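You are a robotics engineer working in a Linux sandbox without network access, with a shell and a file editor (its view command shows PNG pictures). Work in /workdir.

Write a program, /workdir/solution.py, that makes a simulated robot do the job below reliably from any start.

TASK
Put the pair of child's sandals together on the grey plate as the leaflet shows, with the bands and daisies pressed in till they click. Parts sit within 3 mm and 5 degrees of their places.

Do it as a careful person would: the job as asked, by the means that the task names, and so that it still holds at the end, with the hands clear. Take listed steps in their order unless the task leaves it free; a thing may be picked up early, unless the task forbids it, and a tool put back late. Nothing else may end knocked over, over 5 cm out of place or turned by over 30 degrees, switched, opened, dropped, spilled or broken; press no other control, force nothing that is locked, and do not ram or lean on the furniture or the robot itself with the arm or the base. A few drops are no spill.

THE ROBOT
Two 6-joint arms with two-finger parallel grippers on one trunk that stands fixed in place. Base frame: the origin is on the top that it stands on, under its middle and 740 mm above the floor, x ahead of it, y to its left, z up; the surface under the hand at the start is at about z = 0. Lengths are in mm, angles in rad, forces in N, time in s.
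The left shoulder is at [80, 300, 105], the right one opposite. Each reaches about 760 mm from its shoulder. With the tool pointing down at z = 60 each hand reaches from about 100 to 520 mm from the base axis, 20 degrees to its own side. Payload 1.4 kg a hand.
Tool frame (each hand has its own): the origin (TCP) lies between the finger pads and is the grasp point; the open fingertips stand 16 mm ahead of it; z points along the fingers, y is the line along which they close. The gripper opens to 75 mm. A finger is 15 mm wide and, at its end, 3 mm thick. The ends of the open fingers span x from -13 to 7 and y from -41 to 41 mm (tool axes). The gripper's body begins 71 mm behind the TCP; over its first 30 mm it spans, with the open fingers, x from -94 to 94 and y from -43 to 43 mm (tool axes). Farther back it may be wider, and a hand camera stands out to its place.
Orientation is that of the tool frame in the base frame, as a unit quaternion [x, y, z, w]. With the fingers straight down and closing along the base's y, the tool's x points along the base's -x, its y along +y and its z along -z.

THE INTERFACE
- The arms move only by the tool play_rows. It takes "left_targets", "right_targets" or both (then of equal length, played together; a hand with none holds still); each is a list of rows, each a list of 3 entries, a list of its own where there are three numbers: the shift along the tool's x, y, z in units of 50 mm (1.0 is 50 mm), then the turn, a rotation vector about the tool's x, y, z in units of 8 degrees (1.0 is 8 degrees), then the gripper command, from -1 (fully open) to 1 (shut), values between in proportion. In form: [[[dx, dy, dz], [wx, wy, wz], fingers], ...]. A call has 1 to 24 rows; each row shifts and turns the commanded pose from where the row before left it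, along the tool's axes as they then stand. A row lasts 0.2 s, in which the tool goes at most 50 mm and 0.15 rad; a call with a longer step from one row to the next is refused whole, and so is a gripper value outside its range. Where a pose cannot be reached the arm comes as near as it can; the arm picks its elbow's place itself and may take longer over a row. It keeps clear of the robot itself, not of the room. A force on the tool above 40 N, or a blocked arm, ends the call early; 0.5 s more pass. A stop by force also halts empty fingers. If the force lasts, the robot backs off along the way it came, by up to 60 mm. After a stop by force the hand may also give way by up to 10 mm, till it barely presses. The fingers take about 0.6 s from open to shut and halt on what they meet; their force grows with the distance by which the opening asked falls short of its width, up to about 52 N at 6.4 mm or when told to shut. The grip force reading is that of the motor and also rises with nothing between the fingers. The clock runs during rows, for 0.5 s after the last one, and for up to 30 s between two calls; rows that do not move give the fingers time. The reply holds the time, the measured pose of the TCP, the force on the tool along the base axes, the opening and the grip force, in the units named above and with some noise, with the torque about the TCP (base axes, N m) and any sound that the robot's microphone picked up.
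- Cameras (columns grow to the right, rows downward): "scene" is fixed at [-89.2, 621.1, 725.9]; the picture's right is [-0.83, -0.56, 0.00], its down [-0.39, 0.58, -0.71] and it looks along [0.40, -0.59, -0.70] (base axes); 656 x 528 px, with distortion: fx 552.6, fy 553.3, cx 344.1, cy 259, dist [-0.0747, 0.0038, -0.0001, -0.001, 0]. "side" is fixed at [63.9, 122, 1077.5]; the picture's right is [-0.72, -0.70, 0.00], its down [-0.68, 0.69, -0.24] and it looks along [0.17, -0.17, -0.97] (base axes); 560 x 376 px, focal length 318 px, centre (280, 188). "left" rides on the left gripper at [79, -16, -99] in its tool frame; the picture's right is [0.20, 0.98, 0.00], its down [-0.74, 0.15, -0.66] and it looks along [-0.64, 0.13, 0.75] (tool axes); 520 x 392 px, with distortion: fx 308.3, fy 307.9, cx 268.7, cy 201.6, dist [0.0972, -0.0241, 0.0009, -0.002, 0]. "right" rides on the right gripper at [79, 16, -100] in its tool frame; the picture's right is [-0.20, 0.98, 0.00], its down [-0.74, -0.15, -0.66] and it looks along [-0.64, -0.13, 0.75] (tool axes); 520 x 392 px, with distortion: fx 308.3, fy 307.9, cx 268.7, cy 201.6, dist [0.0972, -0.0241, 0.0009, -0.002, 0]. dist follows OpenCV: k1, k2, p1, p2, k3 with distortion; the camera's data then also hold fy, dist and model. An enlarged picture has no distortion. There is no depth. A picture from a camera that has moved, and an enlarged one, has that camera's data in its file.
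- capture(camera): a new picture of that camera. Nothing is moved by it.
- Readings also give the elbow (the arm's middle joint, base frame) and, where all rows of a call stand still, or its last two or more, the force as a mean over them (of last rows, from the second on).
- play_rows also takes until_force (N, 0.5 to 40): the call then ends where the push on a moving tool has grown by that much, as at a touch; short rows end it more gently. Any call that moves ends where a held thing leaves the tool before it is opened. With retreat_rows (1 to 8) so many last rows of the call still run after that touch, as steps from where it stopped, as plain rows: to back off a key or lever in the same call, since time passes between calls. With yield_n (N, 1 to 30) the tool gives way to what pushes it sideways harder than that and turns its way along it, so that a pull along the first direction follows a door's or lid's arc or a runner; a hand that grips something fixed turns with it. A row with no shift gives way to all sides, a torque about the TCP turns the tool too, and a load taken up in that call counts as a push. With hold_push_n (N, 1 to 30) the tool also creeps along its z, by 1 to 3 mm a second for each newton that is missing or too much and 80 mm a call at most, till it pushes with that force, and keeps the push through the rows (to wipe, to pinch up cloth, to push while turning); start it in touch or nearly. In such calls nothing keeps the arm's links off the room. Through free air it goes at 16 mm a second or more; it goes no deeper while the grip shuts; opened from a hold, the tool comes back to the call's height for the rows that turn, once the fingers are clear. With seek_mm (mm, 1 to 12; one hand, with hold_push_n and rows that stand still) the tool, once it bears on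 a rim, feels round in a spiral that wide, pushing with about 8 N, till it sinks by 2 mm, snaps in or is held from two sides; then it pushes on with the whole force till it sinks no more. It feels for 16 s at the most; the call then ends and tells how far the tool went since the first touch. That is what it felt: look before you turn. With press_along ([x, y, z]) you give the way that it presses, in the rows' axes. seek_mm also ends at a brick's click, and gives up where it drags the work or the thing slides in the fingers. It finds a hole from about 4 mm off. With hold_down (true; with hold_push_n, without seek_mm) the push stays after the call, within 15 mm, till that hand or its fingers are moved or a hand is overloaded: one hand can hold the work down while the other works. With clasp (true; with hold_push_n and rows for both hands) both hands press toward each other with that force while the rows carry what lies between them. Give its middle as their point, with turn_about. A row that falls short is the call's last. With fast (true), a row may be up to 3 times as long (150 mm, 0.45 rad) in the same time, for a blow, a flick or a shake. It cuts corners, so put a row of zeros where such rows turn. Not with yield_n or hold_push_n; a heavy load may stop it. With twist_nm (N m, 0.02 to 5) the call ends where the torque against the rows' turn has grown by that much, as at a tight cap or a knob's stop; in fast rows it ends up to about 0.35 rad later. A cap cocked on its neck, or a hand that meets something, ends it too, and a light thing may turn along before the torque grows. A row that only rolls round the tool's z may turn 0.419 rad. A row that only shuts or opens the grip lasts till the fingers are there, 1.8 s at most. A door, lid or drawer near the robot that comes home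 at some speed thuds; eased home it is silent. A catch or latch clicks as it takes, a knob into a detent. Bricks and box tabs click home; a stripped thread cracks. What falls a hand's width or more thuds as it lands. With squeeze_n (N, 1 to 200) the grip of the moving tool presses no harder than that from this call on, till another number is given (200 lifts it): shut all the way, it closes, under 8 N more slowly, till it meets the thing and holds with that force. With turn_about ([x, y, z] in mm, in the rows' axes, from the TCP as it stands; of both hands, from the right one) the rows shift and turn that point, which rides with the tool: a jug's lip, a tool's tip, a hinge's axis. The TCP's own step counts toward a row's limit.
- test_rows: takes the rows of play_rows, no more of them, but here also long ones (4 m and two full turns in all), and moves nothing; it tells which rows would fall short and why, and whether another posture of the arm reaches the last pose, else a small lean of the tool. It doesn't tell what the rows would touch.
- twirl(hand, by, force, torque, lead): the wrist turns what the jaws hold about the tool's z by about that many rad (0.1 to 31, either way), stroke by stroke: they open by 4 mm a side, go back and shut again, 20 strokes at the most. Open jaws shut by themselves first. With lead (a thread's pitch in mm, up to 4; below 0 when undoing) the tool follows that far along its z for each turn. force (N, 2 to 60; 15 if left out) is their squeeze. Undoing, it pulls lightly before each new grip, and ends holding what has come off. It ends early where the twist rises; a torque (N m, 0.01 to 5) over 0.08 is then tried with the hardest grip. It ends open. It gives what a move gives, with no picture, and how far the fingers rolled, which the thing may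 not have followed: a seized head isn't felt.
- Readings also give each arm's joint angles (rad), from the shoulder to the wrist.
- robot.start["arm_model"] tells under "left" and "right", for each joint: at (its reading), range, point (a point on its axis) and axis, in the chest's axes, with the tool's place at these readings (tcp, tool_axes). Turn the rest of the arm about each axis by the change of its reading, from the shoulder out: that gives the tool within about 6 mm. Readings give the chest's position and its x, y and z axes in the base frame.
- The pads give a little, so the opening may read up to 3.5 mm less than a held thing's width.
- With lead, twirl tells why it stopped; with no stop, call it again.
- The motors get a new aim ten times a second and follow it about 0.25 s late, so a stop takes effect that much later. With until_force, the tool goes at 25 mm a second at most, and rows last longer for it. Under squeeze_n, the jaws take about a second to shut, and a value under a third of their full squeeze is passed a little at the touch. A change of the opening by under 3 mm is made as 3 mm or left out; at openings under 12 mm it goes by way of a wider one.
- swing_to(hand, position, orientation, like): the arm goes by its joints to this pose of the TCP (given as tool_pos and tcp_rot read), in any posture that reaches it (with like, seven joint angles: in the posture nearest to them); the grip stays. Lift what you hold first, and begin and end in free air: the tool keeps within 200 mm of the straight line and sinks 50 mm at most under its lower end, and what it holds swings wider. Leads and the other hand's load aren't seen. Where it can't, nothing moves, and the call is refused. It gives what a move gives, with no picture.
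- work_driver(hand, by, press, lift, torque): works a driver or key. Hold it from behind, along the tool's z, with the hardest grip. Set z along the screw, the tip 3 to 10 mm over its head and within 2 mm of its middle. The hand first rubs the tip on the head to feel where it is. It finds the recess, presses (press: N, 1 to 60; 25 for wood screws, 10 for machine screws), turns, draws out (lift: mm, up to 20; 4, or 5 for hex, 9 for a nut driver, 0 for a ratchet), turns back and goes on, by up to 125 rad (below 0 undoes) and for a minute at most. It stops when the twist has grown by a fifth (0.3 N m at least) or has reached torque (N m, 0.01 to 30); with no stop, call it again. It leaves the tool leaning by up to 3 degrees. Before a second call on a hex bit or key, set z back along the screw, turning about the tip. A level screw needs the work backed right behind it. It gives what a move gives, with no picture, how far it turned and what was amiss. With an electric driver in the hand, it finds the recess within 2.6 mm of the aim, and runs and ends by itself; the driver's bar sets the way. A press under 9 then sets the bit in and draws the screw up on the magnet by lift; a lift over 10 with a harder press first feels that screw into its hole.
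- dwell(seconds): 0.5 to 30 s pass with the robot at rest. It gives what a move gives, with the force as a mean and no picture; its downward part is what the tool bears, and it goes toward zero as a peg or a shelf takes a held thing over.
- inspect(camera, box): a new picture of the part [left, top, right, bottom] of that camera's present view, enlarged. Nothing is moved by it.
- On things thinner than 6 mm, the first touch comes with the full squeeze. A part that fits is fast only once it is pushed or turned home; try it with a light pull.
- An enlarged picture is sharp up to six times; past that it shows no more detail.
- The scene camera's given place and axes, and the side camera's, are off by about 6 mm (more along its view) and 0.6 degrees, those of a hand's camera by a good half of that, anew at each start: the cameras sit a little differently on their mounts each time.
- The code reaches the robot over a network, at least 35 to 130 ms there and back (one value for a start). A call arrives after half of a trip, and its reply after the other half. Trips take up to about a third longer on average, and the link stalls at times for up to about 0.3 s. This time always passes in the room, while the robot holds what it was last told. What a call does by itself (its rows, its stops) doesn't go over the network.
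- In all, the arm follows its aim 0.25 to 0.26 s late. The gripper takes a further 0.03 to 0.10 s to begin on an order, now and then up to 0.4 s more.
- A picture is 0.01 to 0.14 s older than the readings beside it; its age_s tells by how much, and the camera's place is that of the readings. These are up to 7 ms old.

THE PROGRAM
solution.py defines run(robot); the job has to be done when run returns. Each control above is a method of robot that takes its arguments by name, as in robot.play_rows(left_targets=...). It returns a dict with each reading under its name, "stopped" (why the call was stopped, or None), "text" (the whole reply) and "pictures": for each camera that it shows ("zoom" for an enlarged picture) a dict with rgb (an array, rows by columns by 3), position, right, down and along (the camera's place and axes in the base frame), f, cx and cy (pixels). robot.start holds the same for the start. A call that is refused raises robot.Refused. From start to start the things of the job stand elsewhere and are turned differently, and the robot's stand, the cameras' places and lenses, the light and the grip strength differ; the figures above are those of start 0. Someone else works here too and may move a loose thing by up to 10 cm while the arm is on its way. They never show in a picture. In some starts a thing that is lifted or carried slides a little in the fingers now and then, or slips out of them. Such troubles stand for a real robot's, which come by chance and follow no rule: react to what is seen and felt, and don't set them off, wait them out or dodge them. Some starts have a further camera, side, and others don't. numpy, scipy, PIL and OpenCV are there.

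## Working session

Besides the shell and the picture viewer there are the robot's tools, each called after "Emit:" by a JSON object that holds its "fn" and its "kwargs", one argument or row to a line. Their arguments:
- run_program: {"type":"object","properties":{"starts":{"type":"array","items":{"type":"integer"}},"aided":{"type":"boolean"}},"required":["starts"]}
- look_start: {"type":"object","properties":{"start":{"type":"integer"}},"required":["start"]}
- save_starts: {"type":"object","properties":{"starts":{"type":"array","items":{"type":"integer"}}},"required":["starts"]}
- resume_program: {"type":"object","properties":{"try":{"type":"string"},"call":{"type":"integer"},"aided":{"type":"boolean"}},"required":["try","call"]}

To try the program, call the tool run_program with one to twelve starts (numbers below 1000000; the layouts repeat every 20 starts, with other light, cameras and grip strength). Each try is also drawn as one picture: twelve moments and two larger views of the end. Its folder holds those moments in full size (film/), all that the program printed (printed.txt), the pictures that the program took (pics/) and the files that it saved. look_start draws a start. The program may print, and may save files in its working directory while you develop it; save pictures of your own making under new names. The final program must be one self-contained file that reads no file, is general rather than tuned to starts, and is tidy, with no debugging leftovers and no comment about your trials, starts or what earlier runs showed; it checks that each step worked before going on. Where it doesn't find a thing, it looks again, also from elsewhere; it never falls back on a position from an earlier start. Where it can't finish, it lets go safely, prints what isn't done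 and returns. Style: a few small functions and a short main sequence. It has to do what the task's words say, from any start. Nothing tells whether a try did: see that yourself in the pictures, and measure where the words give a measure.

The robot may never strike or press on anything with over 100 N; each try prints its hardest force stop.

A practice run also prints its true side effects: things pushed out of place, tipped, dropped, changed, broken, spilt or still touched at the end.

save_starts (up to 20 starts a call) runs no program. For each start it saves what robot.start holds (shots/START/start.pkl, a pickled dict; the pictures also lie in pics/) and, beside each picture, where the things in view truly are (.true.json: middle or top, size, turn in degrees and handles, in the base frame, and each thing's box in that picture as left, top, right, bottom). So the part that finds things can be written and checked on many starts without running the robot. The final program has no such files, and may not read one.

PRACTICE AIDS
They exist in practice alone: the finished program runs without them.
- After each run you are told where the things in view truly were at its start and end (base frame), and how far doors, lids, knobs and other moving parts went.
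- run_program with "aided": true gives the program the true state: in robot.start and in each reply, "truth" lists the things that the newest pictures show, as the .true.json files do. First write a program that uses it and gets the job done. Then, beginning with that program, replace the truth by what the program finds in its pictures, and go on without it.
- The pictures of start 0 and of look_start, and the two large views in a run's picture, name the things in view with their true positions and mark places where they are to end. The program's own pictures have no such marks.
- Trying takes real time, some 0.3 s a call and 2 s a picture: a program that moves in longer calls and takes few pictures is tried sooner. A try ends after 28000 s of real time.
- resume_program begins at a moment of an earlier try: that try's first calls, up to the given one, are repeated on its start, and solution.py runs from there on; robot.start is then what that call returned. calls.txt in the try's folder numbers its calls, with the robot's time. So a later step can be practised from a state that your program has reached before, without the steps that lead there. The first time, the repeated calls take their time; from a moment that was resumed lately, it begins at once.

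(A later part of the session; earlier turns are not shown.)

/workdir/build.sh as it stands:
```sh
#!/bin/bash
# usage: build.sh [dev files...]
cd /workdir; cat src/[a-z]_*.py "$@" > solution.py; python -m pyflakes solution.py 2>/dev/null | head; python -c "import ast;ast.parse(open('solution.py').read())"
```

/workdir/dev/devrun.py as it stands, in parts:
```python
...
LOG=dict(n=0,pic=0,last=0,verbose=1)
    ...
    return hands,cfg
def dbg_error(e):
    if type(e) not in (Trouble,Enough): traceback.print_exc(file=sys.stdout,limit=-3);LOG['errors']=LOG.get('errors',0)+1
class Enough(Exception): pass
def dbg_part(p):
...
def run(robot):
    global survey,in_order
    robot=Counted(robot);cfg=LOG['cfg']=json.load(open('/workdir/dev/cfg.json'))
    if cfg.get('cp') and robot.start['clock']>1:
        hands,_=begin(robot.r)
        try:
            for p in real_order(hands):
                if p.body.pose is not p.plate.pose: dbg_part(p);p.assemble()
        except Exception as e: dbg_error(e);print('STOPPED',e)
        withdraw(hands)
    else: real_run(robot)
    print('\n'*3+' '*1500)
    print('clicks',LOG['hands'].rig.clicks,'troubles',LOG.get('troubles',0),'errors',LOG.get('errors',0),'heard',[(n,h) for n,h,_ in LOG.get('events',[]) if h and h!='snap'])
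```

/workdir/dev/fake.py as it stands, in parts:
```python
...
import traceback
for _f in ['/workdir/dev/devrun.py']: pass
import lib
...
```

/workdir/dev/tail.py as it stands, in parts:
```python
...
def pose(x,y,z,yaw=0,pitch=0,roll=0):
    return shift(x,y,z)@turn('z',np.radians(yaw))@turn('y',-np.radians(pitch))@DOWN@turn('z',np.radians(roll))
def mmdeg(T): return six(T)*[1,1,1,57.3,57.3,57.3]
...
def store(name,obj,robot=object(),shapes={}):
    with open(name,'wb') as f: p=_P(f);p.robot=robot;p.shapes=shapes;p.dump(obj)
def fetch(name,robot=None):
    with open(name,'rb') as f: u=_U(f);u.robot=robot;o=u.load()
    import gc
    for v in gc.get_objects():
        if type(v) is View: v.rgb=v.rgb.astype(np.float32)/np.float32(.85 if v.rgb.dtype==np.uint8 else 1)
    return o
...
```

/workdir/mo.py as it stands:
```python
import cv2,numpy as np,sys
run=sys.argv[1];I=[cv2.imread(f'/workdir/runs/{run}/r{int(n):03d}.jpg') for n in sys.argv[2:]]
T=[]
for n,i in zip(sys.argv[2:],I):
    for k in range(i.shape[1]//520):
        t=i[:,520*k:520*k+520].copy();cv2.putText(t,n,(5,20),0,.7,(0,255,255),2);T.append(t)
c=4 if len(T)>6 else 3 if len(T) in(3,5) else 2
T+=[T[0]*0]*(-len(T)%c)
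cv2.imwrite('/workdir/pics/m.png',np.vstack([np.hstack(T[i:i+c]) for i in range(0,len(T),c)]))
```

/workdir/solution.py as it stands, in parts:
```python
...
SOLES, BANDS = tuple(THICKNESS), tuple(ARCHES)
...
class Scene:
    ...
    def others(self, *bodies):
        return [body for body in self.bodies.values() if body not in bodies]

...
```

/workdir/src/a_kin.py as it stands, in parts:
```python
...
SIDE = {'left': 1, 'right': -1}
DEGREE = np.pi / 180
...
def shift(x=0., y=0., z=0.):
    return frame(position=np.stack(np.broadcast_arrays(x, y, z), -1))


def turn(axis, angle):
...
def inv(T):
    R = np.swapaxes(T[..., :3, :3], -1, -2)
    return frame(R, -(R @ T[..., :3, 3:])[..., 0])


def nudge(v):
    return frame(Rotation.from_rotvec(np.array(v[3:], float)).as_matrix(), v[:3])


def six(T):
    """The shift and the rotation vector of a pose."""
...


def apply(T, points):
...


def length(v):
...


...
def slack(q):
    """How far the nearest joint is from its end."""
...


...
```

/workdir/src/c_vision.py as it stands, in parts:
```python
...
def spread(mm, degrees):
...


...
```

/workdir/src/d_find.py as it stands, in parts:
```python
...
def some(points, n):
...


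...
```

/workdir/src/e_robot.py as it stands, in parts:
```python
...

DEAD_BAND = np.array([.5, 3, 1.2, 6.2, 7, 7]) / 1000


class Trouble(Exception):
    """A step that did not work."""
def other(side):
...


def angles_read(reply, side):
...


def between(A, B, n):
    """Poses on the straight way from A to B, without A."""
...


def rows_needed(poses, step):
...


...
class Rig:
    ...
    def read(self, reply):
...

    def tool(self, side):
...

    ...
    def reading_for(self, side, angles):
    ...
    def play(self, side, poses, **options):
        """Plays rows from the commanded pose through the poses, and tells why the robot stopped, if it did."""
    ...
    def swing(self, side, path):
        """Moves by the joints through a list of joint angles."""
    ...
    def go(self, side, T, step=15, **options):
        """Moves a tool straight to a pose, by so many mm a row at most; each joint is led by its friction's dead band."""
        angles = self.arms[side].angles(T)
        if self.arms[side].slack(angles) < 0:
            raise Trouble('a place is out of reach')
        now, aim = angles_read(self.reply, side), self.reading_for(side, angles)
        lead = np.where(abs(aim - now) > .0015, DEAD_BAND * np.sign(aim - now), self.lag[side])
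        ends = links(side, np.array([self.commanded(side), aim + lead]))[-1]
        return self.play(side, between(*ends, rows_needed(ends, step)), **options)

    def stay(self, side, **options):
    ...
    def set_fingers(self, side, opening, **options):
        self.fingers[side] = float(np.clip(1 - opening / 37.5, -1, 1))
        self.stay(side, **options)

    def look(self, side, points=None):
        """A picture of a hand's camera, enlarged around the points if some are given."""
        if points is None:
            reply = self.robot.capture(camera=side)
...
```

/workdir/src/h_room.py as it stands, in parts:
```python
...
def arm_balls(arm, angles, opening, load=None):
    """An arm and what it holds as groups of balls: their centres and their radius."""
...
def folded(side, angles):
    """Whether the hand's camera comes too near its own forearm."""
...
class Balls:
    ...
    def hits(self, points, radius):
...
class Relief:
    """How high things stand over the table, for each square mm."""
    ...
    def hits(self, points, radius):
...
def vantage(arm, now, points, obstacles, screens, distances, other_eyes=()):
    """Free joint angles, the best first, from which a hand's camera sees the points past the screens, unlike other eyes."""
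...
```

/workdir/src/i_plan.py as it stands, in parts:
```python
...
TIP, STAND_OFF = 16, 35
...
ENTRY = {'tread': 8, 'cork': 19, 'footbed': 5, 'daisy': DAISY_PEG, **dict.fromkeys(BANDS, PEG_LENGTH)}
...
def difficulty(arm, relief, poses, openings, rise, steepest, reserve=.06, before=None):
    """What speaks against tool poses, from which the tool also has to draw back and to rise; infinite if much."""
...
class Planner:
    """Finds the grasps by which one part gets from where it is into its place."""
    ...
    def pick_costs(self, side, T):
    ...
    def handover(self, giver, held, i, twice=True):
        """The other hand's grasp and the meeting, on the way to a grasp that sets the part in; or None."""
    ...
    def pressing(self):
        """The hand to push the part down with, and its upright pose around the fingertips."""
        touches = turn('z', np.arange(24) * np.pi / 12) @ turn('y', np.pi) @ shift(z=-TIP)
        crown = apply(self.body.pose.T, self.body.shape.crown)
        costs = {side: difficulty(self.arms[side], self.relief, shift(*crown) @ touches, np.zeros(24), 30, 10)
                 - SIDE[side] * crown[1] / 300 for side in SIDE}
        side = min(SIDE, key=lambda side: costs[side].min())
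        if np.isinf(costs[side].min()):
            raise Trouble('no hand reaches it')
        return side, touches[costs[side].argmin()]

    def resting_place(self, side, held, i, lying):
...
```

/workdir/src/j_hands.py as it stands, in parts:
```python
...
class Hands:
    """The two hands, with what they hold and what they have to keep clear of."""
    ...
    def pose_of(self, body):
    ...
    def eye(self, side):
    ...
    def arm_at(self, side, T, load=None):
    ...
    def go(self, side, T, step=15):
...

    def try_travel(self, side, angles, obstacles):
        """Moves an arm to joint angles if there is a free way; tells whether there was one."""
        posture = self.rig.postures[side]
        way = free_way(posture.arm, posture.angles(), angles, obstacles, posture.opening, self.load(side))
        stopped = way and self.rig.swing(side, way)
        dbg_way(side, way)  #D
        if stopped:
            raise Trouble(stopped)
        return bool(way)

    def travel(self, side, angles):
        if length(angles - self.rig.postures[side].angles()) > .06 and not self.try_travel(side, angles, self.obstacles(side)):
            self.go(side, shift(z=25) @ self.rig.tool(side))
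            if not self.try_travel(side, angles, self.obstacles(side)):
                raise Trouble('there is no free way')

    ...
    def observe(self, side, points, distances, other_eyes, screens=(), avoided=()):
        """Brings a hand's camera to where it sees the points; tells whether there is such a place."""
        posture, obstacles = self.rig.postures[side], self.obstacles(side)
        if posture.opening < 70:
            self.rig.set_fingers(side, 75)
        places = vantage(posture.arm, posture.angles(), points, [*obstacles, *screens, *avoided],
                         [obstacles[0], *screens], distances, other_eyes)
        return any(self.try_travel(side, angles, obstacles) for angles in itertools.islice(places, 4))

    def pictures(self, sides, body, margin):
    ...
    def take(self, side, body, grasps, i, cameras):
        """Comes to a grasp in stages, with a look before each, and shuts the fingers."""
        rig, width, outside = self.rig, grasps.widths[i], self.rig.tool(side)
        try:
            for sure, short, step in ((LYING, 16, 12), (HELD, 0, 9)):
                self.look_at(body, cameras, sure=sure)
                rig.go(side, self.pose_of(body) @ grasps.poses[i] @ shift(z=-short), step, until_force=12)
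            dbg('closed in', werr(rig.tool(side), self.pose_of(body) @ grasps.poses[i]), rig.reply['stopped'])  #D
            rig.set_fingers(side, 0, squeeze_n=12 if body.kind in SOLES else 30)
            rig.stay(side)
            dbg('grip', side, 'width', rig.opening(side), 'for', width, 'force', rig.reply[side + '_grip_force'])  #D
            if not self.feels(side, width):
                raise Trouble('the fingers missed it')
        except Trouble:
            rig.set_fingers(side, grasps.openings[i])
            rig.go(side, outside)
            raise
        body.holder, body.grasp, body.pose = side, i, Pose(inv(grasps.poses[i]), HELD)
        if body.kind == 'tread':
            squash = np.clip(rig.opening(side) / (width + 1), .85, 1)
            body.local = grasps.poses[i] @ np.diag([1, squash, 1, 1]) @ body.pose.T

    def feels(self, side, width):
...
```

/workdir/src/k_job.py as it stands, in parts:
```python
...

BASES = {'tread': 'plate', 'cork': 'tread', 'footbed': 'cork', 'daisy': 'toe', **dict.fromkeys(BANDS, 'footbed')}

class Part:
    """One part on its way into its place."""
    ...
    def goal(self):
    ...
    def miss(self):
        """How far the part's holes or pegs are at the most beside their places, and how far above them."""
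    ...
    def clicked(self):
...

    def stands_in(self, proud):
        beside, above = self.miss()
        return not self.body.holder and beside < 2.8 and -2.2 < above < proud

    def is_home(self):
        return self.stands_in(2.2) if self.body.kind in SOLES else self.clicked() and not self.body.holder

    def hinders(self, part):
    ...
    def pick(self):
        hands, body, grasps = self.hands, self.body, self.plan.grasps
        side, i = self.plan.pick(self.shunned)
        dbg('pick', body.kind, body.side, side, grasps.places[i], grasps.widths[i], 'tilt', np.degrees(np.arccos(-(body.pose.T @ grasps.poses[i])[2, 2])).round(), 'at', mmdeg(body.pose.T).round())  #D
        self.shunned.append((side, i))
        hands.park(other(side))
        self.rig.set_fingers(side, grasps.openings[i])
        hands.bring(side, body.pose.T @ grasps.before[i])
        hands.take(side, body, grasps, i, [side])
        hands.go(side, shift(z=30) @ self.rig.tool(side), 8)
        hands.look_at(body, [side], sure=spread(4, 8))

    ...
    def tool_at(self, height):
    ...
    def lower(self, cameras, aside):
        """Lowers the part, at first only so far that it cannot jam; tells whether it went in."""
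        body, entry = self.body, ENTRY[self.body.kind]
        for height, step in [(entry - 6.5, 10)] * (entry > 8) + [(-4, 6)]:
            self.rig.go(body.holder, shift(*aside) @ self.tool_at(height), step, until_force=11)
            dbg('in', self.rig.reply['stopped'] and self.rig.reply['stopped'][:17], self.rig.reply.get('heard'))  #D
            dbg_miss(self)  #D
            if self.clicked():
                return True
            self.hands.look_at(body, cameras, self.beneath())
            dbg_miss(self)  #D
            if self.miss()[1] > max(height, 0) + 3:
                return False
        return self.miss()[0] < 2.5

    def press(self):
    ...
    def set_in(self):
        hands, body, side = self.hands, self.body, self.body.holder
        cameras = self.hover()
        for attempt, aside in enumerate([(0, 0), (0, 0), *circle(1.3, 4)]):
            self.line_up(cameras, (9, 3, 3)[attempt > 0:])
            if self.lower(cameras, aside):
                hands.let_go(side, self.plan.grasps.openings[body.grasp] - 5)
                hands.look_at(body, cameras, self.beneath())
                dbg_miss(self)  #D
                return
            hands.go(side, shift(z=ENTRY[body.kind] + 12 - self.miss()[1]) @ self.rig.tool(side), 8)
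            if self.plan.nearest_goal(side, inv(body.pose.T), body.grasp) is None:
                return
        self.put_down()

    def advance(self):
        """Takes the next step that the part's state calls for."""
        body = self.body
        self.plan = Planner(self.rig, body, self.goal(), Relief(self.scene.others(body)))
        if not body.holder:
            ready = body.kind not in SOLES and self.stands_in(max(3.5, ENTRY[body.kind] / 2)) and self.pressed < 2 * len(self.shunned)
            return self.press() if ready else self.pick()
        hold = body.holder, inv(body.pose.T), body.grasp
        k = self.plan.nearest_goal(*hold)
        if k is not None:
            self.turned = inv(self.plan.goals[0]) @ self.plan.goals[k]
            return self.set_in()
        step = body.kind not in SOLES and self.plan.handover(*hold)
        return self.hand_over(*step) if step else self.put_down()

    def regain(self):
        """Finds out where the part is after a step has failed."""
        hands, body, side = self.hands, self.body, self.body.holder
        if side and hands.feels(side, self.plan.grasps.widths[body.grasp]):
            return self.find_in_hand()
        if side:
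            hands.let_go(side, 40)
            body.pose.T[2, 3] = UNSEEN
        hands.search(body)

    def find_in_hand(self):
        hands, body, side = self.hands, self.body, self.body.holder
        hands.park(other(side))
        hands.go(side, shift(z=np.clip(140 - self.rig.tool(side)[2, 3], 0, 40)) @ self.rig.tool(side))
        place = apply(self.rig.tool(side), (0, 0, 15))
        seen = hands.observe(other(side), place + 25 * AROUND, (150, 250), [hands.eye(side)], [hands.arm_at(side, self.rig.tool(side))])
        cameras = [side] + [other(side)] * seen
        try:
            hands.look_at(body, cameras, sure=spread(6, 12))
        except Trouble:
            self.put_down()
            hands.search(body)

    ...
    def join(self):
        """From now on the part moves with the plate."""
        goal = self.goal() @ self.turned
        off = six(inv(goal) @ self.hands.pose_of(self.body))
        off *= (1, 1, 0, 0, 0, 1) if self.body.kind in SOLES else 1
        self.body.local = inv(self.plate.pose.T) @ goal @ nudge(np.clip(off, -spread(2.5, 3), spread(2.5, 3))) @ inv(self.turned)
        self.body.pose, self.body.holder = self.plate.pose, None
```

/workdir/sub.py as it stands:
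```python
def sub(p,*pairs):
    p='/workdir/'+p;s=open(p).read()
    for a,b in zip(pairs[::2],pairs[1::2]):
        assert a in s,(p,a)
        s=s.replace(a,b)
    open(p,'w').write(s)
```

```bash
cd /workdir; grep -n -B12 -A28 "held thing left" runs/035_start9/printed.txt | cut -c1-250 | sed -n 4,32p; echo; sed -n '/^\[8[5-9][0-9]\]/p;/^\[9[0-1][0-9]\]/p' runs/035_start9/printed.txt | cut -c1-170
```

```text
120-[322]    miss [-0.3 -0.1 -0.1 -0.2  0.1 -0.3] 0.4
121-[327]  refine 45 footbed 1.00/483 [-0.3, 0.0, 0.6, 0.3, -0.0, 0.3] | cork 0.00/0 [-0.4, 0.5, 0.4, 0.1, 0.0, 0.0] | cork 0.75/96  | plate 0.97/33 
122-[327]    miss [-0.1 -0.5  0.   0.   0.1  0.1] 0.6
123-== checkpoint 325 (5, 'footbed', 'right') t=348
124-[327] pick footbed right right [-34.   -3.2  -1. ] 55.7 tilt 0.0 at [ 263. -370.   16.    0.   -0.    3.]
125-[333]  refine 46 footbed 0.95/192 [-1.9, -0.5, 0.2, -0.1, 0.2, -0.1]
126-[336]  refine 47 footbed 0.92/182 [0.8, -0.2, 0.1, -0.2, -0.2, 0.0]
127-[338] closed in [-0.19  0.05  0.12  0.12  0.09 -0.3 ] None
128-[340] grip right width 56.5 for 55.7 force 12.8
129:[341] TROUBLE stopped in row 5 (right hand): the held thing left the tool; the commanded pose is now the measured one None
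130-[348]  refine 48 footbed 0.04/14 [2.0, 0.7, -1.2, -6.8, -2.3, 1.1]
131-[348]  refine 49 footbed 0.10/29 [-2.7, -0.5, 0.3, 1.1, -0.1, 0.3]
132-[348] put down [ 245. -302.    8.    0.    0.  -83.]
133-[366] pick footbed right right [-46.  -2.  -1.] 55.7 tilt 0.0 at [ 266. -371.   16.   -0.   -0.    2.]
134-[370]  refine 50 footbed 0.97/200 [-1.2, -0.5, 0.1, 0.0, 0.2, -0.0]
135-[373]  refine 51 footbed 0.85/175 [-0.0, 0.8, -0.4, -0.1, 0.1, 0.2]
136-[375] closed in [ 0.1   0.03  0.81  0.12  0.04 -0.07] None
137-[377] grip right width 56.7 for 55.7 force 11.6
138-[380]  refine 52 footbed 0.98/142 [0.1, 0.2, 0.5, -0.1, -0.1, -0.8]
139-[382] way right 2
140-[386]  refine 53 footbed 1.00/305 [-0.2, 0.9, 0.6, 0.2, 0.1, 0.1] | footbed 0.88/131 [0.8, 1.1, -0.1, 0.3, -0.0, -0.2] | cork 1.00/16  | plate 0.97/32 
141-[386]    miss [-0.6  1.2 29.4 -0.2  0.7  0.7] 1.9
142-[390]  refine 54 footbed 0.97/268 [0.4, -0.3, -0.1, -0.0, 0.0, -0.0] | footbed 0.98/124 [-0.0, 0.1, 0.4, 0.1, -0.0, 0.0] | cork 0.00/0  | plate 0.95/35 
143-[390]    miss [ 0.1 -0.9 13.4 -0.   0.   0.1] 1.1
144-[394]  refine 55 footbed 0.97/249 [0.1, 0.3, 0.3, 0.1, -0.0, 0.0] | footbed 0.96/133 [0.1, 0.2, -0.3, 0.0, 0.0, -0.0] | cork 0.00/0  | plate 0.93/40 
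145-[394]    miss [ 0.4 -0.4  9.1  0.1 -0.   0.1] 0.6
146-[398] in None None
147-[398]    miss [-1.4 -0.4 -0.9  0.2 -0.1  0.1] 1.5
148-[400]  refine 56 footbed 0.99/251 [0.8, -0.1, 0.6, -0.2, -0.2, -0.3] | footbed 0.97/142 [-0.4, 0.2, -0.4, 0.0, -0.0, 0.0] | cork 0.00/0  | plate 0.90/44 

[853]  refine 141 toe 0.86/135 [0.1, -0.0, -0.6, -0.1, -0.1, 0.2] | footbed 0.45/57 [0.0, -0.3, 0.8, 0.1, 0.1, 0.3] | instep 0.34/43  | middle 0.84/208 
[853]    miss [ 0.6 -2.1 19.6 -0.3  0.7 -0.1] 2.2
[857]  refine 142 toe 0.85/132 [-1.4, 1.7, 0.9, 0.3, -0.0, 0.3] | footbed 0.69/96 [0.0, -0.2, -0.9, -0.1, -0.1, -0.0] | instep 0.41/45  | middle 0.83/201 
[857]    miss [ 0.8 -1.6 17.3 -0.2  0.2  0.1] 1.8
[859]    miss [ 0.9 -1.2 16.1 -0.4 -0.2  0.2] 1.6
[863] in None None
[863]    miss [ 1.3 -0.9  7.7 -0.3 -0.4 -0.1] 1.8
[865]  refine 143 toe 0.99/144 [0.5, -0.6, 0.1, 0.9, 1.2, -0.4] | footbed 0.61/73 [-0.3, 0.4, -0.5, 0.1, -0.1, -0.2] | instep 0.27/25  | middle 0.90/214 
[865]    miss [ 0.6 -0.3  8.2 -1.  -1.7 -0.3] 1.2
[869]  refine 144 toe 0.86/128 [0.5, -0.6, -0.6, 0.0, 0.1, -0.0] | footbed 0.77/102 [0.0, 0.0, 0.4, 0.1, -0.1, 0.1] | instep 0.35/50  | middle 0.82/203 
[869]    miss [ 1.   1.9 19.5 -0.5 -1.8 -0.5] 2.5
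[873]  refine 145 toe 0.98/142 [0.2, 0.1, 0.2, -0.0, -0.1, 0.0] | footbed 0.66/93 [-0.1, -0.1, -0.2, -0.1, 0.0, -0.0] | instep 0.34/41  | middle 0.82/203 
[873]    miss [-0.   0.7 16.9  0.2  0.1 -0. ] 0.7
[875]    miss [-0.7  1.3 12.8  0.1  0.3 -0. ] 1.5
[877]    miss [-1.1 -0.5 14.9 -0.2  0.2 -0. ] 1.2
[879]    miss [-0.1 -1.1 16.  -0.1  0.   0.1] 1.1
[883] in None None
[883]    miss [-0.8 -0.6  6.3 -0.5  0.1 -0.1] 1.1
[885]  refine 146 toe 0.96/149 [-0.8, 0.9, 0.2, -0.0, -0.3, 0.2] | footbed 0.60/70 [-0.1, 0.4, -0.3, 0.1, 0.0, -0.2] | instep 0.30/22  | middle 0.88/210 
[885]    miss [ 0.  -1.3  6.8 -0.5  0.4  0.2] 1.4
[887] in None None
[887]    miss [ 0.4 -2.3  1.4 -0.8 -0.2  0.4] 2.5
[889]  refine 147 toe 0.88/132 [0.7, -0.4, 0.9, -0.0, 0.4, -0.2] | footbed 0.50/58 [0.0, 0.3, -0.6, -0.1, 0.0, 0.4] | instep 0.22/15  | middle 0.91/214 
[889]    miss [-0.6 -1.1  3.  -0.8 -0.6 -0.3] 1.4
[891] put down [410. -75.  10.   2.   1. 104.]
[895] way right 2
[900] pick toe left right [-0.   0.  21.7] 16.0 tilt 14.0 at [413. -73.   9.   2.   0. 104.]
[904]  refine 148 toe 0.00/0 [0.0, 0.0, 0.0, -0.0, 0.0, -0.0]
[904]  refine 149 toe 0.07/9 [-0.4, 0.0, -0.5, 0.9, -1.0, -0.2]
[907] TROUBLE it is not where it should be None
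[917] pick toe left right [  3.87 -29.77   6.79] 3.15 tilt 10.0 at [409. -62.   9. -93.  53.  77.]
```

```bash
cd /workdir; cat > dev/v14.py <<'E'
from lib import *
import lib
lib.dbg=print
run,cp=sys.argv[1:3]
hands=fetch(f'/workdir/runs/{run}/cp{cp}.pkl');sc=hands.scene
print('leaflet',mmdeg(sc.bodies['leaflet',None].pose.T),'board',mmdeg(sc.bodies['board','left'].pose.T))
E
cd dev; python v14.py 035_start10 833; cd ..; ls runs/035_start10/pics | tail -8; python - <<'E'
import cv2,glob,numpy as np
f=sorted(glob.glob('/workdir/runs/035_start10/pics/*.png'))[-3:]
cv2.imwrite('/workdir/pics/m.png',np.hstack([cv2.imread(x) for x in f]))
E
```

```text
leaflet [544.  -66.    4.5   0.    0.    1.5] board [319.35 208.38  15.97   0.01   0.04   0.52]
989_left.json
989_left.png
992_left.json
992_left.png
995_left.json
995_left.png
998_left.json
998_left.png
```

View /workdir/pics/m.png

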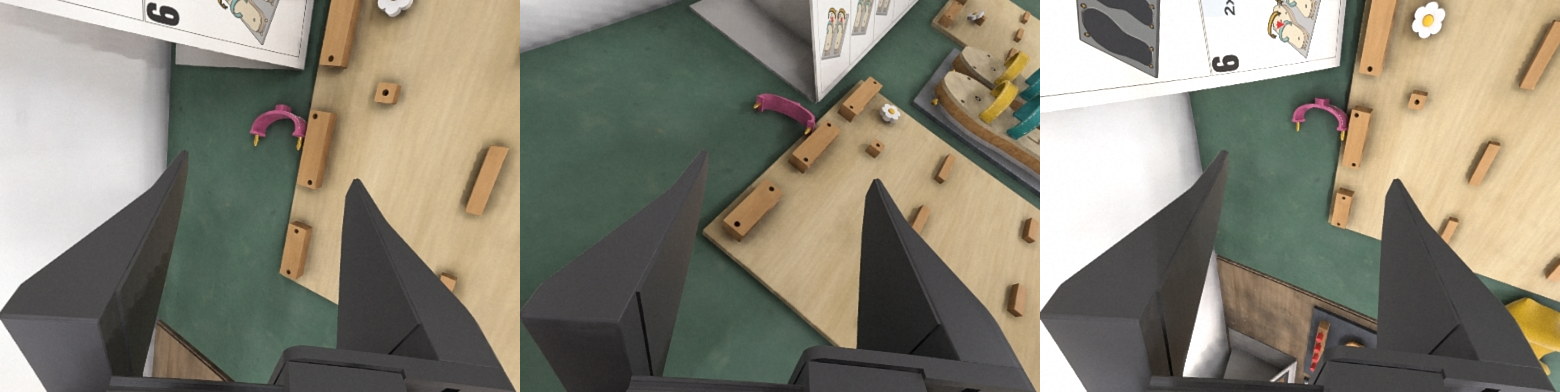

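```bash
cd /workdir; sed -n '/checkpoint.*(10,/,/put down/p' runs/035_start9/printed.txt | cut -c1-190 | head -42; python mo.py 035_start9 130 133 146 147
```

```text
== checkpoint 726 (10, 'toe', 'left') t=778
[727] pick toe left left [  2.18 -16.82  18.9 ] 3.15 tilt 23.0 at [481. 338.   9.  -5.  92.  -6.]
[733]  refine 119 toe 0.95/102 [-0.7, 0.5, -0.5, 0.1, -0.4, 0.2]
[736]  refine 120 toe 0.98/94 [-0.0, 0.3, 0.4, -0.0, -0.1, -0.4]
[738] closed in [-1.39  1.14  1.66 -0.01 -0.34  0.53] None
[740] grip left width 3.8 for 3.15 force 29.2
[743]  refine 121 toe 0.93/52 [-0.7, -1.3, -1.4, 0.8, 1.1, 4.6]
[743] hand over [-1.14  8.8  20.98] 16.0 [ 377.   75.  172.  101.   35. -107.]
[751]  refine 122 toe 0.91/139 [-0.3, 0.1, -0.7, 0.3, -0.2, -0.1]
[755]  refine 123 toe 0.91/136 [0.1, 0.5, -0.3, 0.0, 0.2, 0.1]
[757] closed in [ 1.4  -0.1   0.67 -0.04 -0.03 -0.21] None
[759] grip right width 15.1 for 16.0 force 27.4
[764]  refine 124 toe 0.95/113 [-1.8, 0.6, -0.1, -0.5, -0.5, 0.1]
[773]  refine 125 toe 0.88/119 [0.0, -1.7, 1.7, 0.2, -0.3, -0.4] | footbed 0.83/91 [-0.8, -0.9, -0.5, 0.2, -0.2, -0.0] | instep 0.59/95  | middle 0.68/153 
[773]    miss [-1.6 -0.3 42.8 -0.8  0.9  0.4] 2.1
[777]  refine 126 toe 0.98/144 [0.3, 0.6, 0.2, -0.7, -0.1, 0.1] | footbed 0.44/69 [0.4, -0.1, -0.1, -0.5, -0.3, 0.1] | instep 0.38/56  | middle 0.86/213 
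[777]    miss [ 0.2  1.4 23.1  0.1 -0.1 -0. ] 1.4
[781]  refine 127 toe 0.97/140 [-0.1, 0.3, 0.5, 0.5, 0.3, -0.1] | footbed 0.39/54 [0.1, -0.1, 0.2, -0.2, -0.1, 0.0] | instep 0.38/47  | middle 0.88/214 
[781]    miss [ 0.1  0.1 16.7 -0.7 -0.3 -0.1] 0.2
[785] in None None
[785]    miss [-0.3  0.3  5.9  0.2 -0.1 -0.1] 0.5
[787]  refine 128 toe 0.95/149 [-0.3, 1.2, -0.2, -0.0, -0.5, 0.4] | footbed 0.45/53 [0.1, 0.0, -0.3, -0.2, 0.1, -0.1] | instep 0.34/31  | middle 0.86/204 
[787]    miss [ 0.3 -0.7  6.3 -0.1  0.5  0.3] 0.8
[789] in None None
[789]    miss [ 0.7 -2.4  1.4 -1.  -0.1  0.3] 2.8
[791]  refine 129 toe 0.97/147 [0.6, -0.6, 0.7, 0.1, 0.3, -0.2] | footbed 0.38/45 [-0.1, 0.5, -0.7, -0.1, 0.1, 0.2] | instep 0.39/28  | middle 0.88/195 
[791]    miss [-0.3 -1.   2.9 -1.2 -0.4 -0.2] 1.3
[795]  refine 130 toe 0.94/149 [0.2, 0.3, -1.0, -0.0, -0.4, 0.2] | footbed 0.36/40 [-0.4, 0.5, 0.9, 0.3, -0.0, 0.2] | instep 0.33/46  | middle 0.85/208 
[795]    miss [ 1.9  0.1 15.2 -0.3  0.  -0.1] 1.9
[799]  refine 131 toe 0.96/152 [-0.6, 0.6, 0.6, -0.1, 0.2, -0.1] | footbed 0.42/58 [0.2, -0.3, -0.5, -0.4, -0.1, 0.0] | instep 0.39/49  | middle 0.82/200 
[799]    miss [ 1.5 -0.1 15.4 -0.2 -0.4 -0. ] 1.6
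[803] in None None
[803]    miss [ 0.3 -1.5  5.9 -0.1  0.2  0.1] 1.6
[805]  refine 132 toe 0.85/130 [0.3, -0.4, 0.1, 0.6, 0.1, -0.0] | footbed 0.57/69 [0.2, 0.1, 0.5, -0.2, 0.0, 0.0] | instep 0.31/26  | middle 0.88/204 
[805]    miss [ 0.1 -0.9  5.6 -0.9  0.   0. ] 1.0
[807] in None None
[807]    miss [-0.6 -0.8  0.1 -0.7 -0.2  0. ] 1.1
[809]  refine 133 toe 0.86/130 [0.0, 1.0, 1.0, 0.2, 0.1, -0.0] | footbed 0.63/78 [0.2, 0.2, -0.9, -0.4, 0.3, 0.1] | instep 0.23/15  | middle 0.90/208 
[809]    miss [-0.4 -1.1  2.8 -1.3 -0.  -0.1] 1.4
[813]  refine 134 toe 0.93/145 [-0.2, -0.4, -1.3, -0.7, -0.1, 0.2] | footbed 0.67/85 [0.8, -0.2, 1.6, 0.1, -0.1, -0.2] | instep 0.24/24  | middle 0.86/212 
[813]    miss [-1.2  0.3 14.4  0.2  0.2  0.1] 1.3
[817]  refine 135 toe 0.89/134 [0.3, -0.2, 0.4, 0.4, 0.3, -0.1] | footbed 0.69/84 [-0.0, -0.1, 0.1, -0.1, -0.0, 0.1] | instep 0.17/17  | middle 0.87/213 
```

View /workdir/pics/m.png

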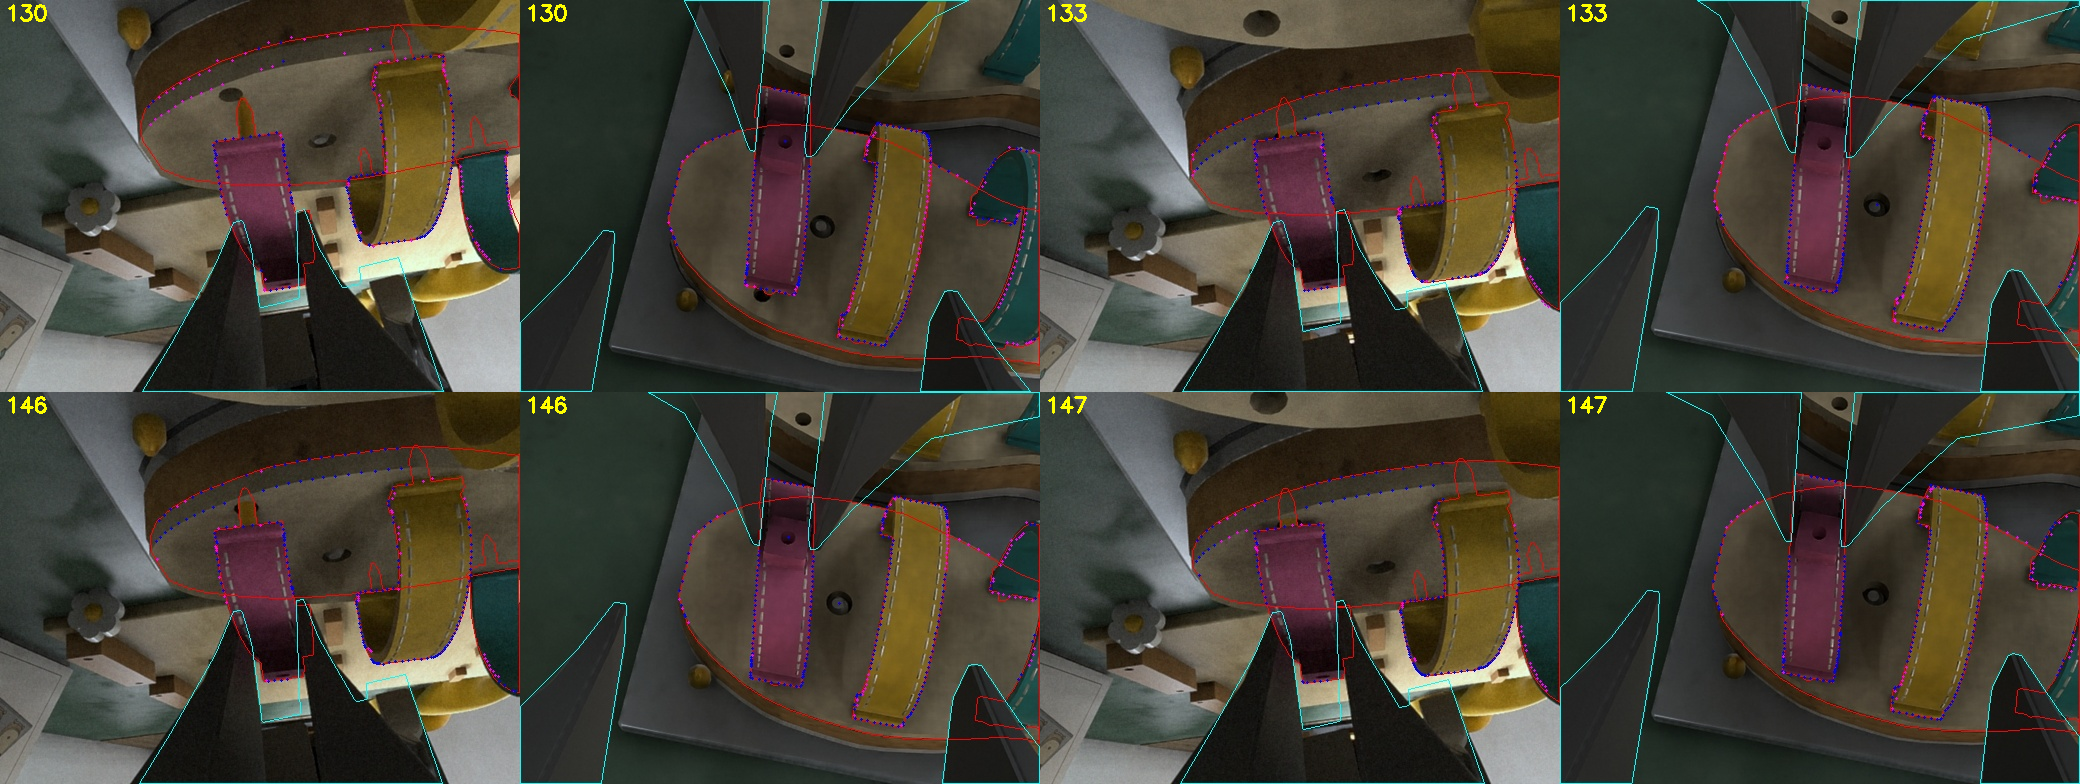

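```bash
cd /workdir; python - <<'E'
from sub import sub
sub('src/k_job.py',
'''BASES = {''','''PROUD = {'daisy': 3.7, **dict.fromkeys(BANDS, 5), **dict.fromkeys(SOLES, 2.5)}
BASES = {''',
'''    def stands_in(self, proud):
        beside, above = self.miss()
        return not self.body.holder and beside < 2.8 and -2.2 < above < proud

    def is_home(self):
        return self.stands_in(2.2) if self.body.kind in SOLES else self.clicked() and not self.body.holder
''','''    def is_in(self):
        beside, above = self.miss()
        return self.clicked() or (beside < 2.8 and -2.5 < above < PROUD[self.body.kind])

    def is_home(self):
        return not self.body.holder and (self.is_in() if self.body.kind in SOLES else self.clicked())
''',
'''            if self.miss()[1] > max(height, 0) + 3:
                return False
        return self.miss()[0] < 2.5
''','''            if height > 0 and self.miss()[1] > height + 3.5:
                return False
        return self.is_in()
''',
'self.stands_in(max(3.5, ENTRY[body.kind] / 2))','self.is_in()',
'''        goal = self.goal() @ self.turned
        off = six(inv(goal) @ self.hands.pose_of(self.body))
        off *= (1, 1, 0, 0, 0, 1) if self.body.kind in SOLES else 1
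        self.body.local = inv(self.plate.pose.T) @ goal @ nudge(np.clip(off, -spread(2.5, 3), spread(2.5, 3))) @ inv(self.turned)
''','''        goal = self.goal()
        off = six(inv(goal) @ self.hands.pose_of(self.body)) * (1, 1, 0, 0, 0, 1) * (self.body.kind in SOLES)
        self.body.local = inv(self.plate.pose.T) @ goal @ nudge(off)
''',
'''        if side and hands.feels(side, self.plan.grasps.widths[body.grasp]):
            return self.find_in_hand()
        if side:
''','''        if side:
            self.rig.set_fingers(side, 0)
            if hands.feels(side, self.plan.grasps.widths[body.grasp]):
                return self.find_in_hand()
''',
'''        hands.go(side, shift(z=30) @ self.rig.tool(side), 8)
''','''        hands.lift(side, 30)
''',
'''hands.go(side, shift(z=ENTRY[body.kind] + 12 - self.miss()[1]) @ self.rig.tool(side), 8)''','''hands.lift(side, ENTRY[body.kind] + 12 - self.miss()[1])''',
'''hands.go(side, shift(z=np.clip(140 - self.rig.tool(side)[2, 3], 0, 40)) @ self.rig.tool(side))''','''hands.lift(side, np.clip(140 - self.rig.tool(side)[2, 3], 0, 40))''')
sub('src/j_hands.py',
'''    def try_travel(''','''    def lift(self, side, height):
        """Raises a hand straight up, and by the shoulder alone where that is out of reach."""
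        T = shift(z=height) @ self.rig.tool(side)
        stopped = self.rig.go(side, T, 8)
        if stopped == OUT_OF_REACH:
            stopped = self.rig.swing(side, [self.rig.postures[side].angles() - (0, (T - self.rig.tool(side))[2, 3] / 450, 0, 0, 0, 0)])
        if stopped:
            raise Trouble(stopped)

    def try_travel(''',
'''            self.go(side, shift(z=25) @ self.rig.tool(side))
''','''            self.lift(side, 25)
''')
sub('src/e_robot.py',
'''DEAD_BAND = np.array([.5, 3, 1.2, 6.2, 7, 7]) / 1000
''','''DEAD_BAND = np.array([.5, 3, 1.2, 6.2, 7, 7]) / 1000
OUT_OF_REACH = 'a place is out of reach'
''',
'''        """Moves a tool straight to a pose, by so many mm a row at most; each joint is led by its friction's dead band."""
        angles = self.arms[side].angles(T)
        if self.arms[side].slack(angles) < 0:
            raise Trouble('a place is out of reach')
        now, aim = angles_read(self.reply, side), self.reading_for(side, angles)
''','''        """Moves a tool straight to a pose as far as it reaches, by so many mm a row at most, and tells why it fell short."""
        way = self.arms[side].angles(between(self.tool(side), T, 10))
        reached = np.flatnonzero(self.arms[side].slack(way) > 0)
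        if not len(reached):
            return OUT_OF_REACH
        now, aim = angles_read(self.reply, side), self.reading_for(side, way[reached[-1]])
''',
'''        return self.play(side, between(*ends, rows_needed(ends, step)), **options)
''','''        return self.play(side, between(*ends, rows_needed(ends, step)), **options) or (OUT_OF_REACH if reached[-1] < 9 else None)
''',
'''        self.stay(side, **options)

    def look''','''        self.stay(side, **options)
        if not opening:
            self.stay(side)

    def look''')
sub('src/j_hands.py','''            rig.stay(side)
''','')
sub('src/i_plan.py',
'''        """The hand to push the part down with, and its upright pose around the fingertips."""
        touches = turn('z', np.arange(24) * np.pi / 12) @ turn('y', np.pi) @ shift(z=-TIP)
        crown = apply(self.body.pose.T, self.body.shape.crown)
        costs = {side: difficulty(self.arms[side], self.relief, shift(*crown) @ touches, np.zeros(24), 30, 10)
                 - SIDE[side] * crown[1] / 300 for side in SIDE}
        side = min(SIDE, key=lambda side: costs[side].min())
        if np.isinf(costs[side].min()):
            raise Trouble('no hand reaches it')
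        return side, touches[costs[side].argmin()]
''','''        """The hand to push the part down with, and its nearly upright pose around the fingertips."""
        leans = (turn('y', np.pi - np.arange(0, 25, 4) * DEGREE)[:, None] @ turn('z', np.arange(12) * np.pi / 6)).reshape(-1, 4, 4)
        crown, options = apply(self.body.pose.T, self.body.shape.crown), []
        for side, arm in self.arms.items():
            x, y, _ = crown - arm.foot[:3, 3]
            touches = turn('z', np.arctan2(y, x)) @ leans @ shift(z=-TIP)
            costs = difficulty(arm, self.relief, shift(*crown) @ touches, np.zeros(len(leans)), 30, 30) + np.hypot(x, y) / 300
            options.append((costs.min(), side, touches[costs.argmin()]))
        cost, side, touch = min(options)
        if np.isinf(cost):
            raise Trouble('no hand reaches it')
        return side, touch
''')
sub('dev/devrun.py','''def dbg_error(e):
''','''def dbg_error(e):
    if 'hands' in LOG and type(e) is not Enough: store('t%d.pkl'%LOG['n'],LOG['hands'],LOG['hands'].rig.robot,LOG['hands'].scene.shapes)
''',"print('\\n'*3+' '*1500)","print(('.'+' '*75+'\\n')*22)")
E
for s in 2 3 4 5; do echo -n "$s: "; grep -c refine runs/033_start$s/printed.txt; done >/dev/null
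cat > dev/v15.py <<'E'
from lib import *
import re,glob,os
# looks at the work with one camera only, outside pressing
for run in sorted(glob.glob('/workdir/runs/03[35]_start*')):
    L=open(run+'/printed.txt').read().split('\n');out=[];prev=None
    for i,l in enumerate(L):
        m=re.match(r'\[(\d+)\]  refine (\d+) (\w+).*\|',l)
        if m and 'miss' in L[i+1] and float(re.findall(r'-?[\d.]+',L[i+1].split('miss')[1])[2])>22:
            if cv2.imread(f'{run}/r{int(m[2]):03d}.jpg').shape[1]<600: out.append((m[3],int(m[2])))
    print(run[-11:],out)
E
cd dev; python v15.py
```

```text
/033_start2 []
/033_start3 []
/033_start4 []
/033_start5 []
035_start10 []
035_start11 []
/035_start6 []
/035_start7 []
/035_start8 [('middle', 105), ('daisy', 175)]
/035_start9 []
```

```bash
cd /workdir/dev; grep -B4 -E "refine (105|175) " ../runs/035_start8/printed.txt | cut -c1-150; cat > v16.py <<'E'
from lib import *
import lib
lib.dbg=print
for n in (105,175):
    sc,views,body,beneath,sure,truth=fetch(f'/workdir/runs/035_start8/s{n:03d}.pkl')
    P=views[0].postures;side=body.holder;o=other(side)
    class R: postures=P;arms={s:P[s].arm for s in SIDE};tool=lambda s,h:P[h].tool();opening=lambda s,h:P[h].opening
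    hands=Hands(R(),sc);part=Part(hands,body.kind,body.side)
    G=part.goal();k=np.argmin([length(six(inv(G@turn('z',a))@hands.pose_of(body))[3:]) for a in np.arange(6)*np.pi/3]);part.turned=turn('z',k*np.pi/3)
    entry=ENTRY[body.kind];points=apply(G@part.turned@shift(z=entry),some(body.shape.cloud,60))
    low,*later=[hands.arm_at(side,T) for T in (part.tool_at(entry),part.tool_at(0),part.tool_at(0)@shift(z=-STAND_OFF))]
    obstacles=hands.obstacles(o);print(side,mmdeg(P[side].tool()),P[side].tool()[:3,:3].T.round(2).tolist())
    for d in ((165+.6*body.shape.radius,320),(200,400)):
        t0=time.time();pl=list(itertools.islice(vantage(P[o].arm,P[o].angles(),points,[*obstacles,low,*later],[obstacles[0],low],d,[hands.eye(side)]),4));print(n,d,len(pl),time.time()-t0)
E
python v16.py
```

```text
[633] closed in [ 0.95 -0.11 -0.67  0.11  0.1  -0.17] None
[635] grip right width 15.3 for 16.0 force 28.6
[638]  refine 104 middle 0.96/64 [-0.5, 0.1, 1.0, -1.7, 0.3, 0.3]
[640] way right 2
[642]  refine 105 middle 1.00/67 [-0.2, 0.0, 0.3, -0.5, 0.0, -0.0] | footbed 1.00/100 [-0.5, -0.2, 0.4, -0.2, -0.0, 0.2] | instep 0.90/112 
--
[991]  refine 173 daisy 0.87/103 [0.7, -0.9, -0.5, 0.0, 0.2, -0.3]
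[993] closed in [ 0.26  0.33  0.8  -0.1  -0.17  0.21] None
[995] grip right width 22.7 for 22.9 force 28.2
[998]  refine 174 daisy 0.72/58 [-0.4, -0.3, 0.4, 0.4, -0.2, 0.2]
[1002]  refine 175 daisy 0.72/57 [-0.4, 0.5, -0.5, 0.9, 0.5, -0.2] | footbed 0.00/0 [0.0, -0.5, -0.3, -0.0, 0.0, 0.7] | instep 0.16/4  | middle 0.32/2
right [ 299.43  -67.28  106.12  125.55 -127.42    1.91] [[-0.01, -1.0, 0.03], [-1.0, 0.01, -0.0], [0.0, -0.03, -1.0]]
105 (np.float64(191.81601078594647), 320) 0 1.347930908203125
105 (200, 400) 4 0.5799975395202637
right [336.99 -65.24 103.4  172.56 -46.5    0.87] [[0.86, -0.5, 0.02], [-0.5, -0.86, 0.02], [0.0, -0.02, -1.0]]
175 (np.float64(172.67514944647655), 320) 0 0.690676212310791
175 (200, 400) 4 0.47109365463256836
```

```bash
cd /workdir; python - <<'E'
from sub import sub
sub('src/j_hands.py',
'''        places = vantage(posture.arm, posture.angles(), points, [*obstacles, *screens, *avoided],
                         [obstacles[0], *screens], distances, other_eyes)
        return any(self.try_travel(side, angles, obstacles) for angles in itertools.islice(places, 4))
''','''        for farther in (1, 1.25, 1.6):
            places = vantage(posture.arm, posture.angles(), points, [*obstacles, *screens, *avoided],
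                             [obstacles[0], *screens], np.multiply(distances, farther), other_eyes)
            if any(self.try_travel(side, angles, obstacles) for angles in itertools.islice(places, 4)):
                return True
        return False
''')
E
cd dev; cat > v17.py <<'E'
from lib import *
import lib,collections
hands=fetch('/workdir/runs/035_start10/cp833.pkl');sc=hands.scene;rig=hands.rig
b=sc.bodies['toe','left'];R=Relief(sc.others(b));part=Part(hands,'toe','left')
for sgn in (1,-1):
    T=turn('y',9*DEGREE)@turn('x',np.pi/2)@turn('z',sgn*np.pi/2)
    c=apply(T,b.shape.corners);T=shift(*(np.array([547,200,13.])-(c.min(0)+c.max(0))/2))@T;b.pose.T=T
    P=Planner(rig,b,part.goal(),R);G=P.grasps;arm=rig.arms['left']
    c=P.pick_costs('left',T);print('finite',np.isfinite(c).sum(),len(c))
    for i in np.flatnonzero(np.isfinite(c))[:10]: print(' ok',i,G.places[i],G.widths[i],c[i],P.handover('left',G.poses[i],i) is not None)
    poses=T@G.poses;ways=[arm.angles(X) for X in (poses,T@G.before,shift(z=30)@poses)]
    spare=np.min([arm.slack(a) for a in ways],0);tilt=np.degrees(np.arccos(-poses[:,2,2]))
    C=collections.Counter()
    for i in np.flatnonzero((spare>.0)&(tilt<85)):
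        o=[]
        for w in ways[:2]:
          for k,(ce,r) in enumerate(arm_balls(arm,w[i:i+1],G.openings[i])):
            h=R.hits(ce,r)[0]
            if h.any(): o.append((k,int(h.sum()),ce[0][h].mean(0).round().tolist()))
        if sum(x[1] for x in o)<25: print(i,G.places[i].round(),G.widths[i],round(tilt[i]),spare[i].round(2),folded('left',ways[0][i]),o)
E
python v17.py | head -60
```

```text
finite 11 1955
 ok 548 [  3.03 -23.35  15.63] 3.15 1.999804010483277 True
 ok 559 [  3.03 -23.35  15.63] 3.15 1.9233969488190343 True
 ok 560 [  3.03 -23.35  15.63] 3.15 2.150117938983334 True
 ok 710 [  2.18 -16.82  18.9 ] 3.15 0.9737066624832118 True
 ok 725 [  2.18 -16.82  18.9 ] 3.15 1.7579791101700541 True
 ok 726 [  2.18 -16.82  18.9 ] 3.15 1.9787453167700693 True
 ok 756 [  2.18 -16.82  18.9 ] 3.15 1.908600624887422 True
 ok 757 [  2.18 -16.82  18.9 ] 3.15 2.128942076075126 True
 ok 1349 [-2.18 16.82 18.9 ] 3.15 2.252130110573341 True
 ok 1366 [-2.18 16.82 18.9 ] 3.15 0.8921333138526528 True
548 [  3. -23.  16.] 3.15 38 0.93 False []
550 [  3. -23.  16.] 3.15 23 0.11 False [(1, 8, [590.0, 145.0, 96.0]), (2, 1, [608.0, 150.0, 206.0])]
559 [  3. -23.  16.] 3.15 23 0.57 False []
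560 [  3. -23.  16.] 3.15 38 0.92 False []
709 [  2. -17.  19.] 3.15 22 0.43 False [(1, 4, [592.0, 149.0, 103.0]), (2, 1, [596.0, 159.0, 209.0])]
710 [  2. -17.  19.] 3.15 37 0.91 False []
725 [  2. -17.  19.] 3.15 23 0.67 False []
726 [  2. -17.  19.] 3.15 37 1.08 False []
735 [  2. -17.  19.] 3.15 22 0.42 False [(1, 2, [593.0, 150.0, 98.0]), (2, 1, [595.0, 158.0, 212.0])]
736 [  2. -17.  19.] 3.15 37 0.9 False [(1, 1, [598.0, 150.0, 120.0])]
756 [  2. -17.  19.] 3.15 23 0.66 False []
757 [  2. -17.  19.] 3.15 37 1.07 False []
1341 [-2. 17. 19.] 3.15 22 0.69 False [(1, 1, [590.0, 149.0, 104.0])]
1349 [-2. 17. 19.] 3.15 23 0.74 False []
1366 [-2. 17. 19.] 3.15 22 0.68 False []
1377 [-2. 17. 19.] 3.15 23 0.73 False []
finite 9 1955
 ok 730 [  2.18 -16.82  18.9 ] 3.15 2.252130110573341 True
 ok 741 [  2.18 -16.82  18.9 ] 3.15 0.8921333138526532 True
 ok 762 [  2.18 -16.82  18.9 ] 3.15 1.9026797903431956 True
 ok 1345 [-2.18 16.82 18.9 ] 3.15 0.9737066624832118 True
 ok 1352 [-2.18 16.82 18.9 ] 3.15 1.7579791101700541 True
 ok 1381 [-2.18 16.82 18.9 ] 3.15 1.9086006248874223 True
 ok 1540 [-3.03 23.35 15.63] 3.15 1.999804010483277 True
 ok 1547 [-3.03 23.35 15.63] 3.15 1.9233969488190346 True
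 ok 1548 [-3.03 23.35 15.63] 3.15 2.150117938983334 True
715 [  2. -17.  19.] 3.15 22 0.69 False [(1, 1, [590.0, 149.0, 104.0])]
730 [  2. -17.  19.] 3.15 23 0.74 False []
741 [  2. -17.  19.] 3.15 22 0.68 False []
762 [  2. -17.  19.] 3.15 23 0.73 False []
1344 [-2. 17. 19.] 3.15 22 0.43 False [(1, 4, [592.0, 149.0, 103.0]), (2, 1, [596.0, 159.0, 209.0])]
1345 [-2. 17. 19.] 3.15 37 0.91 False []
1352 [-2. 17. 19.] 3.15 23 0.67 False []
1371 [-2. 17. 19.] 3.15 22 0.42 False [(1, 2, [593.0, 150.0, 98.0]), (2, 1, [595.0, 158.0, 212.0])]
1372 [-2. 17. 19.] 3.15 37 0.9 False [(1, 1, [598.0, 150.0, 120.0])]
1381 [-2. 17. 19.] 3.15 23 0.66 False []
1538 [-3. 23. 16.] 3.15 38 0.68 False [(1, 7, [569.0, 139.0, 81.0])]
1540 [-3. 23. 16.] 3.15 38 0.93 False []
1543 [-3. 23. 16.] 3.15 23 0.11 False [(1, 8, [590.0, 145.0, 96.0]), (2, 1, [608.0, 150.0, 206.0])]
1544 [-3. 23. 16.] 3.15 38 0.67 False [(1, 4, [594.0, 147.0, 103.0])]
1547 [-3. 23. 16.] 3.15 23 0.57 False []
1548 [-3. 23. 16.] 3.15 38 0.92 False []
```

```bash
cd /workdir; echo '{"cp":["035_start10",833],"last":11}' > dev/cfg.json; ./build.sh dev/tail.py dev/devrun.py
```

```text
(no output)
```

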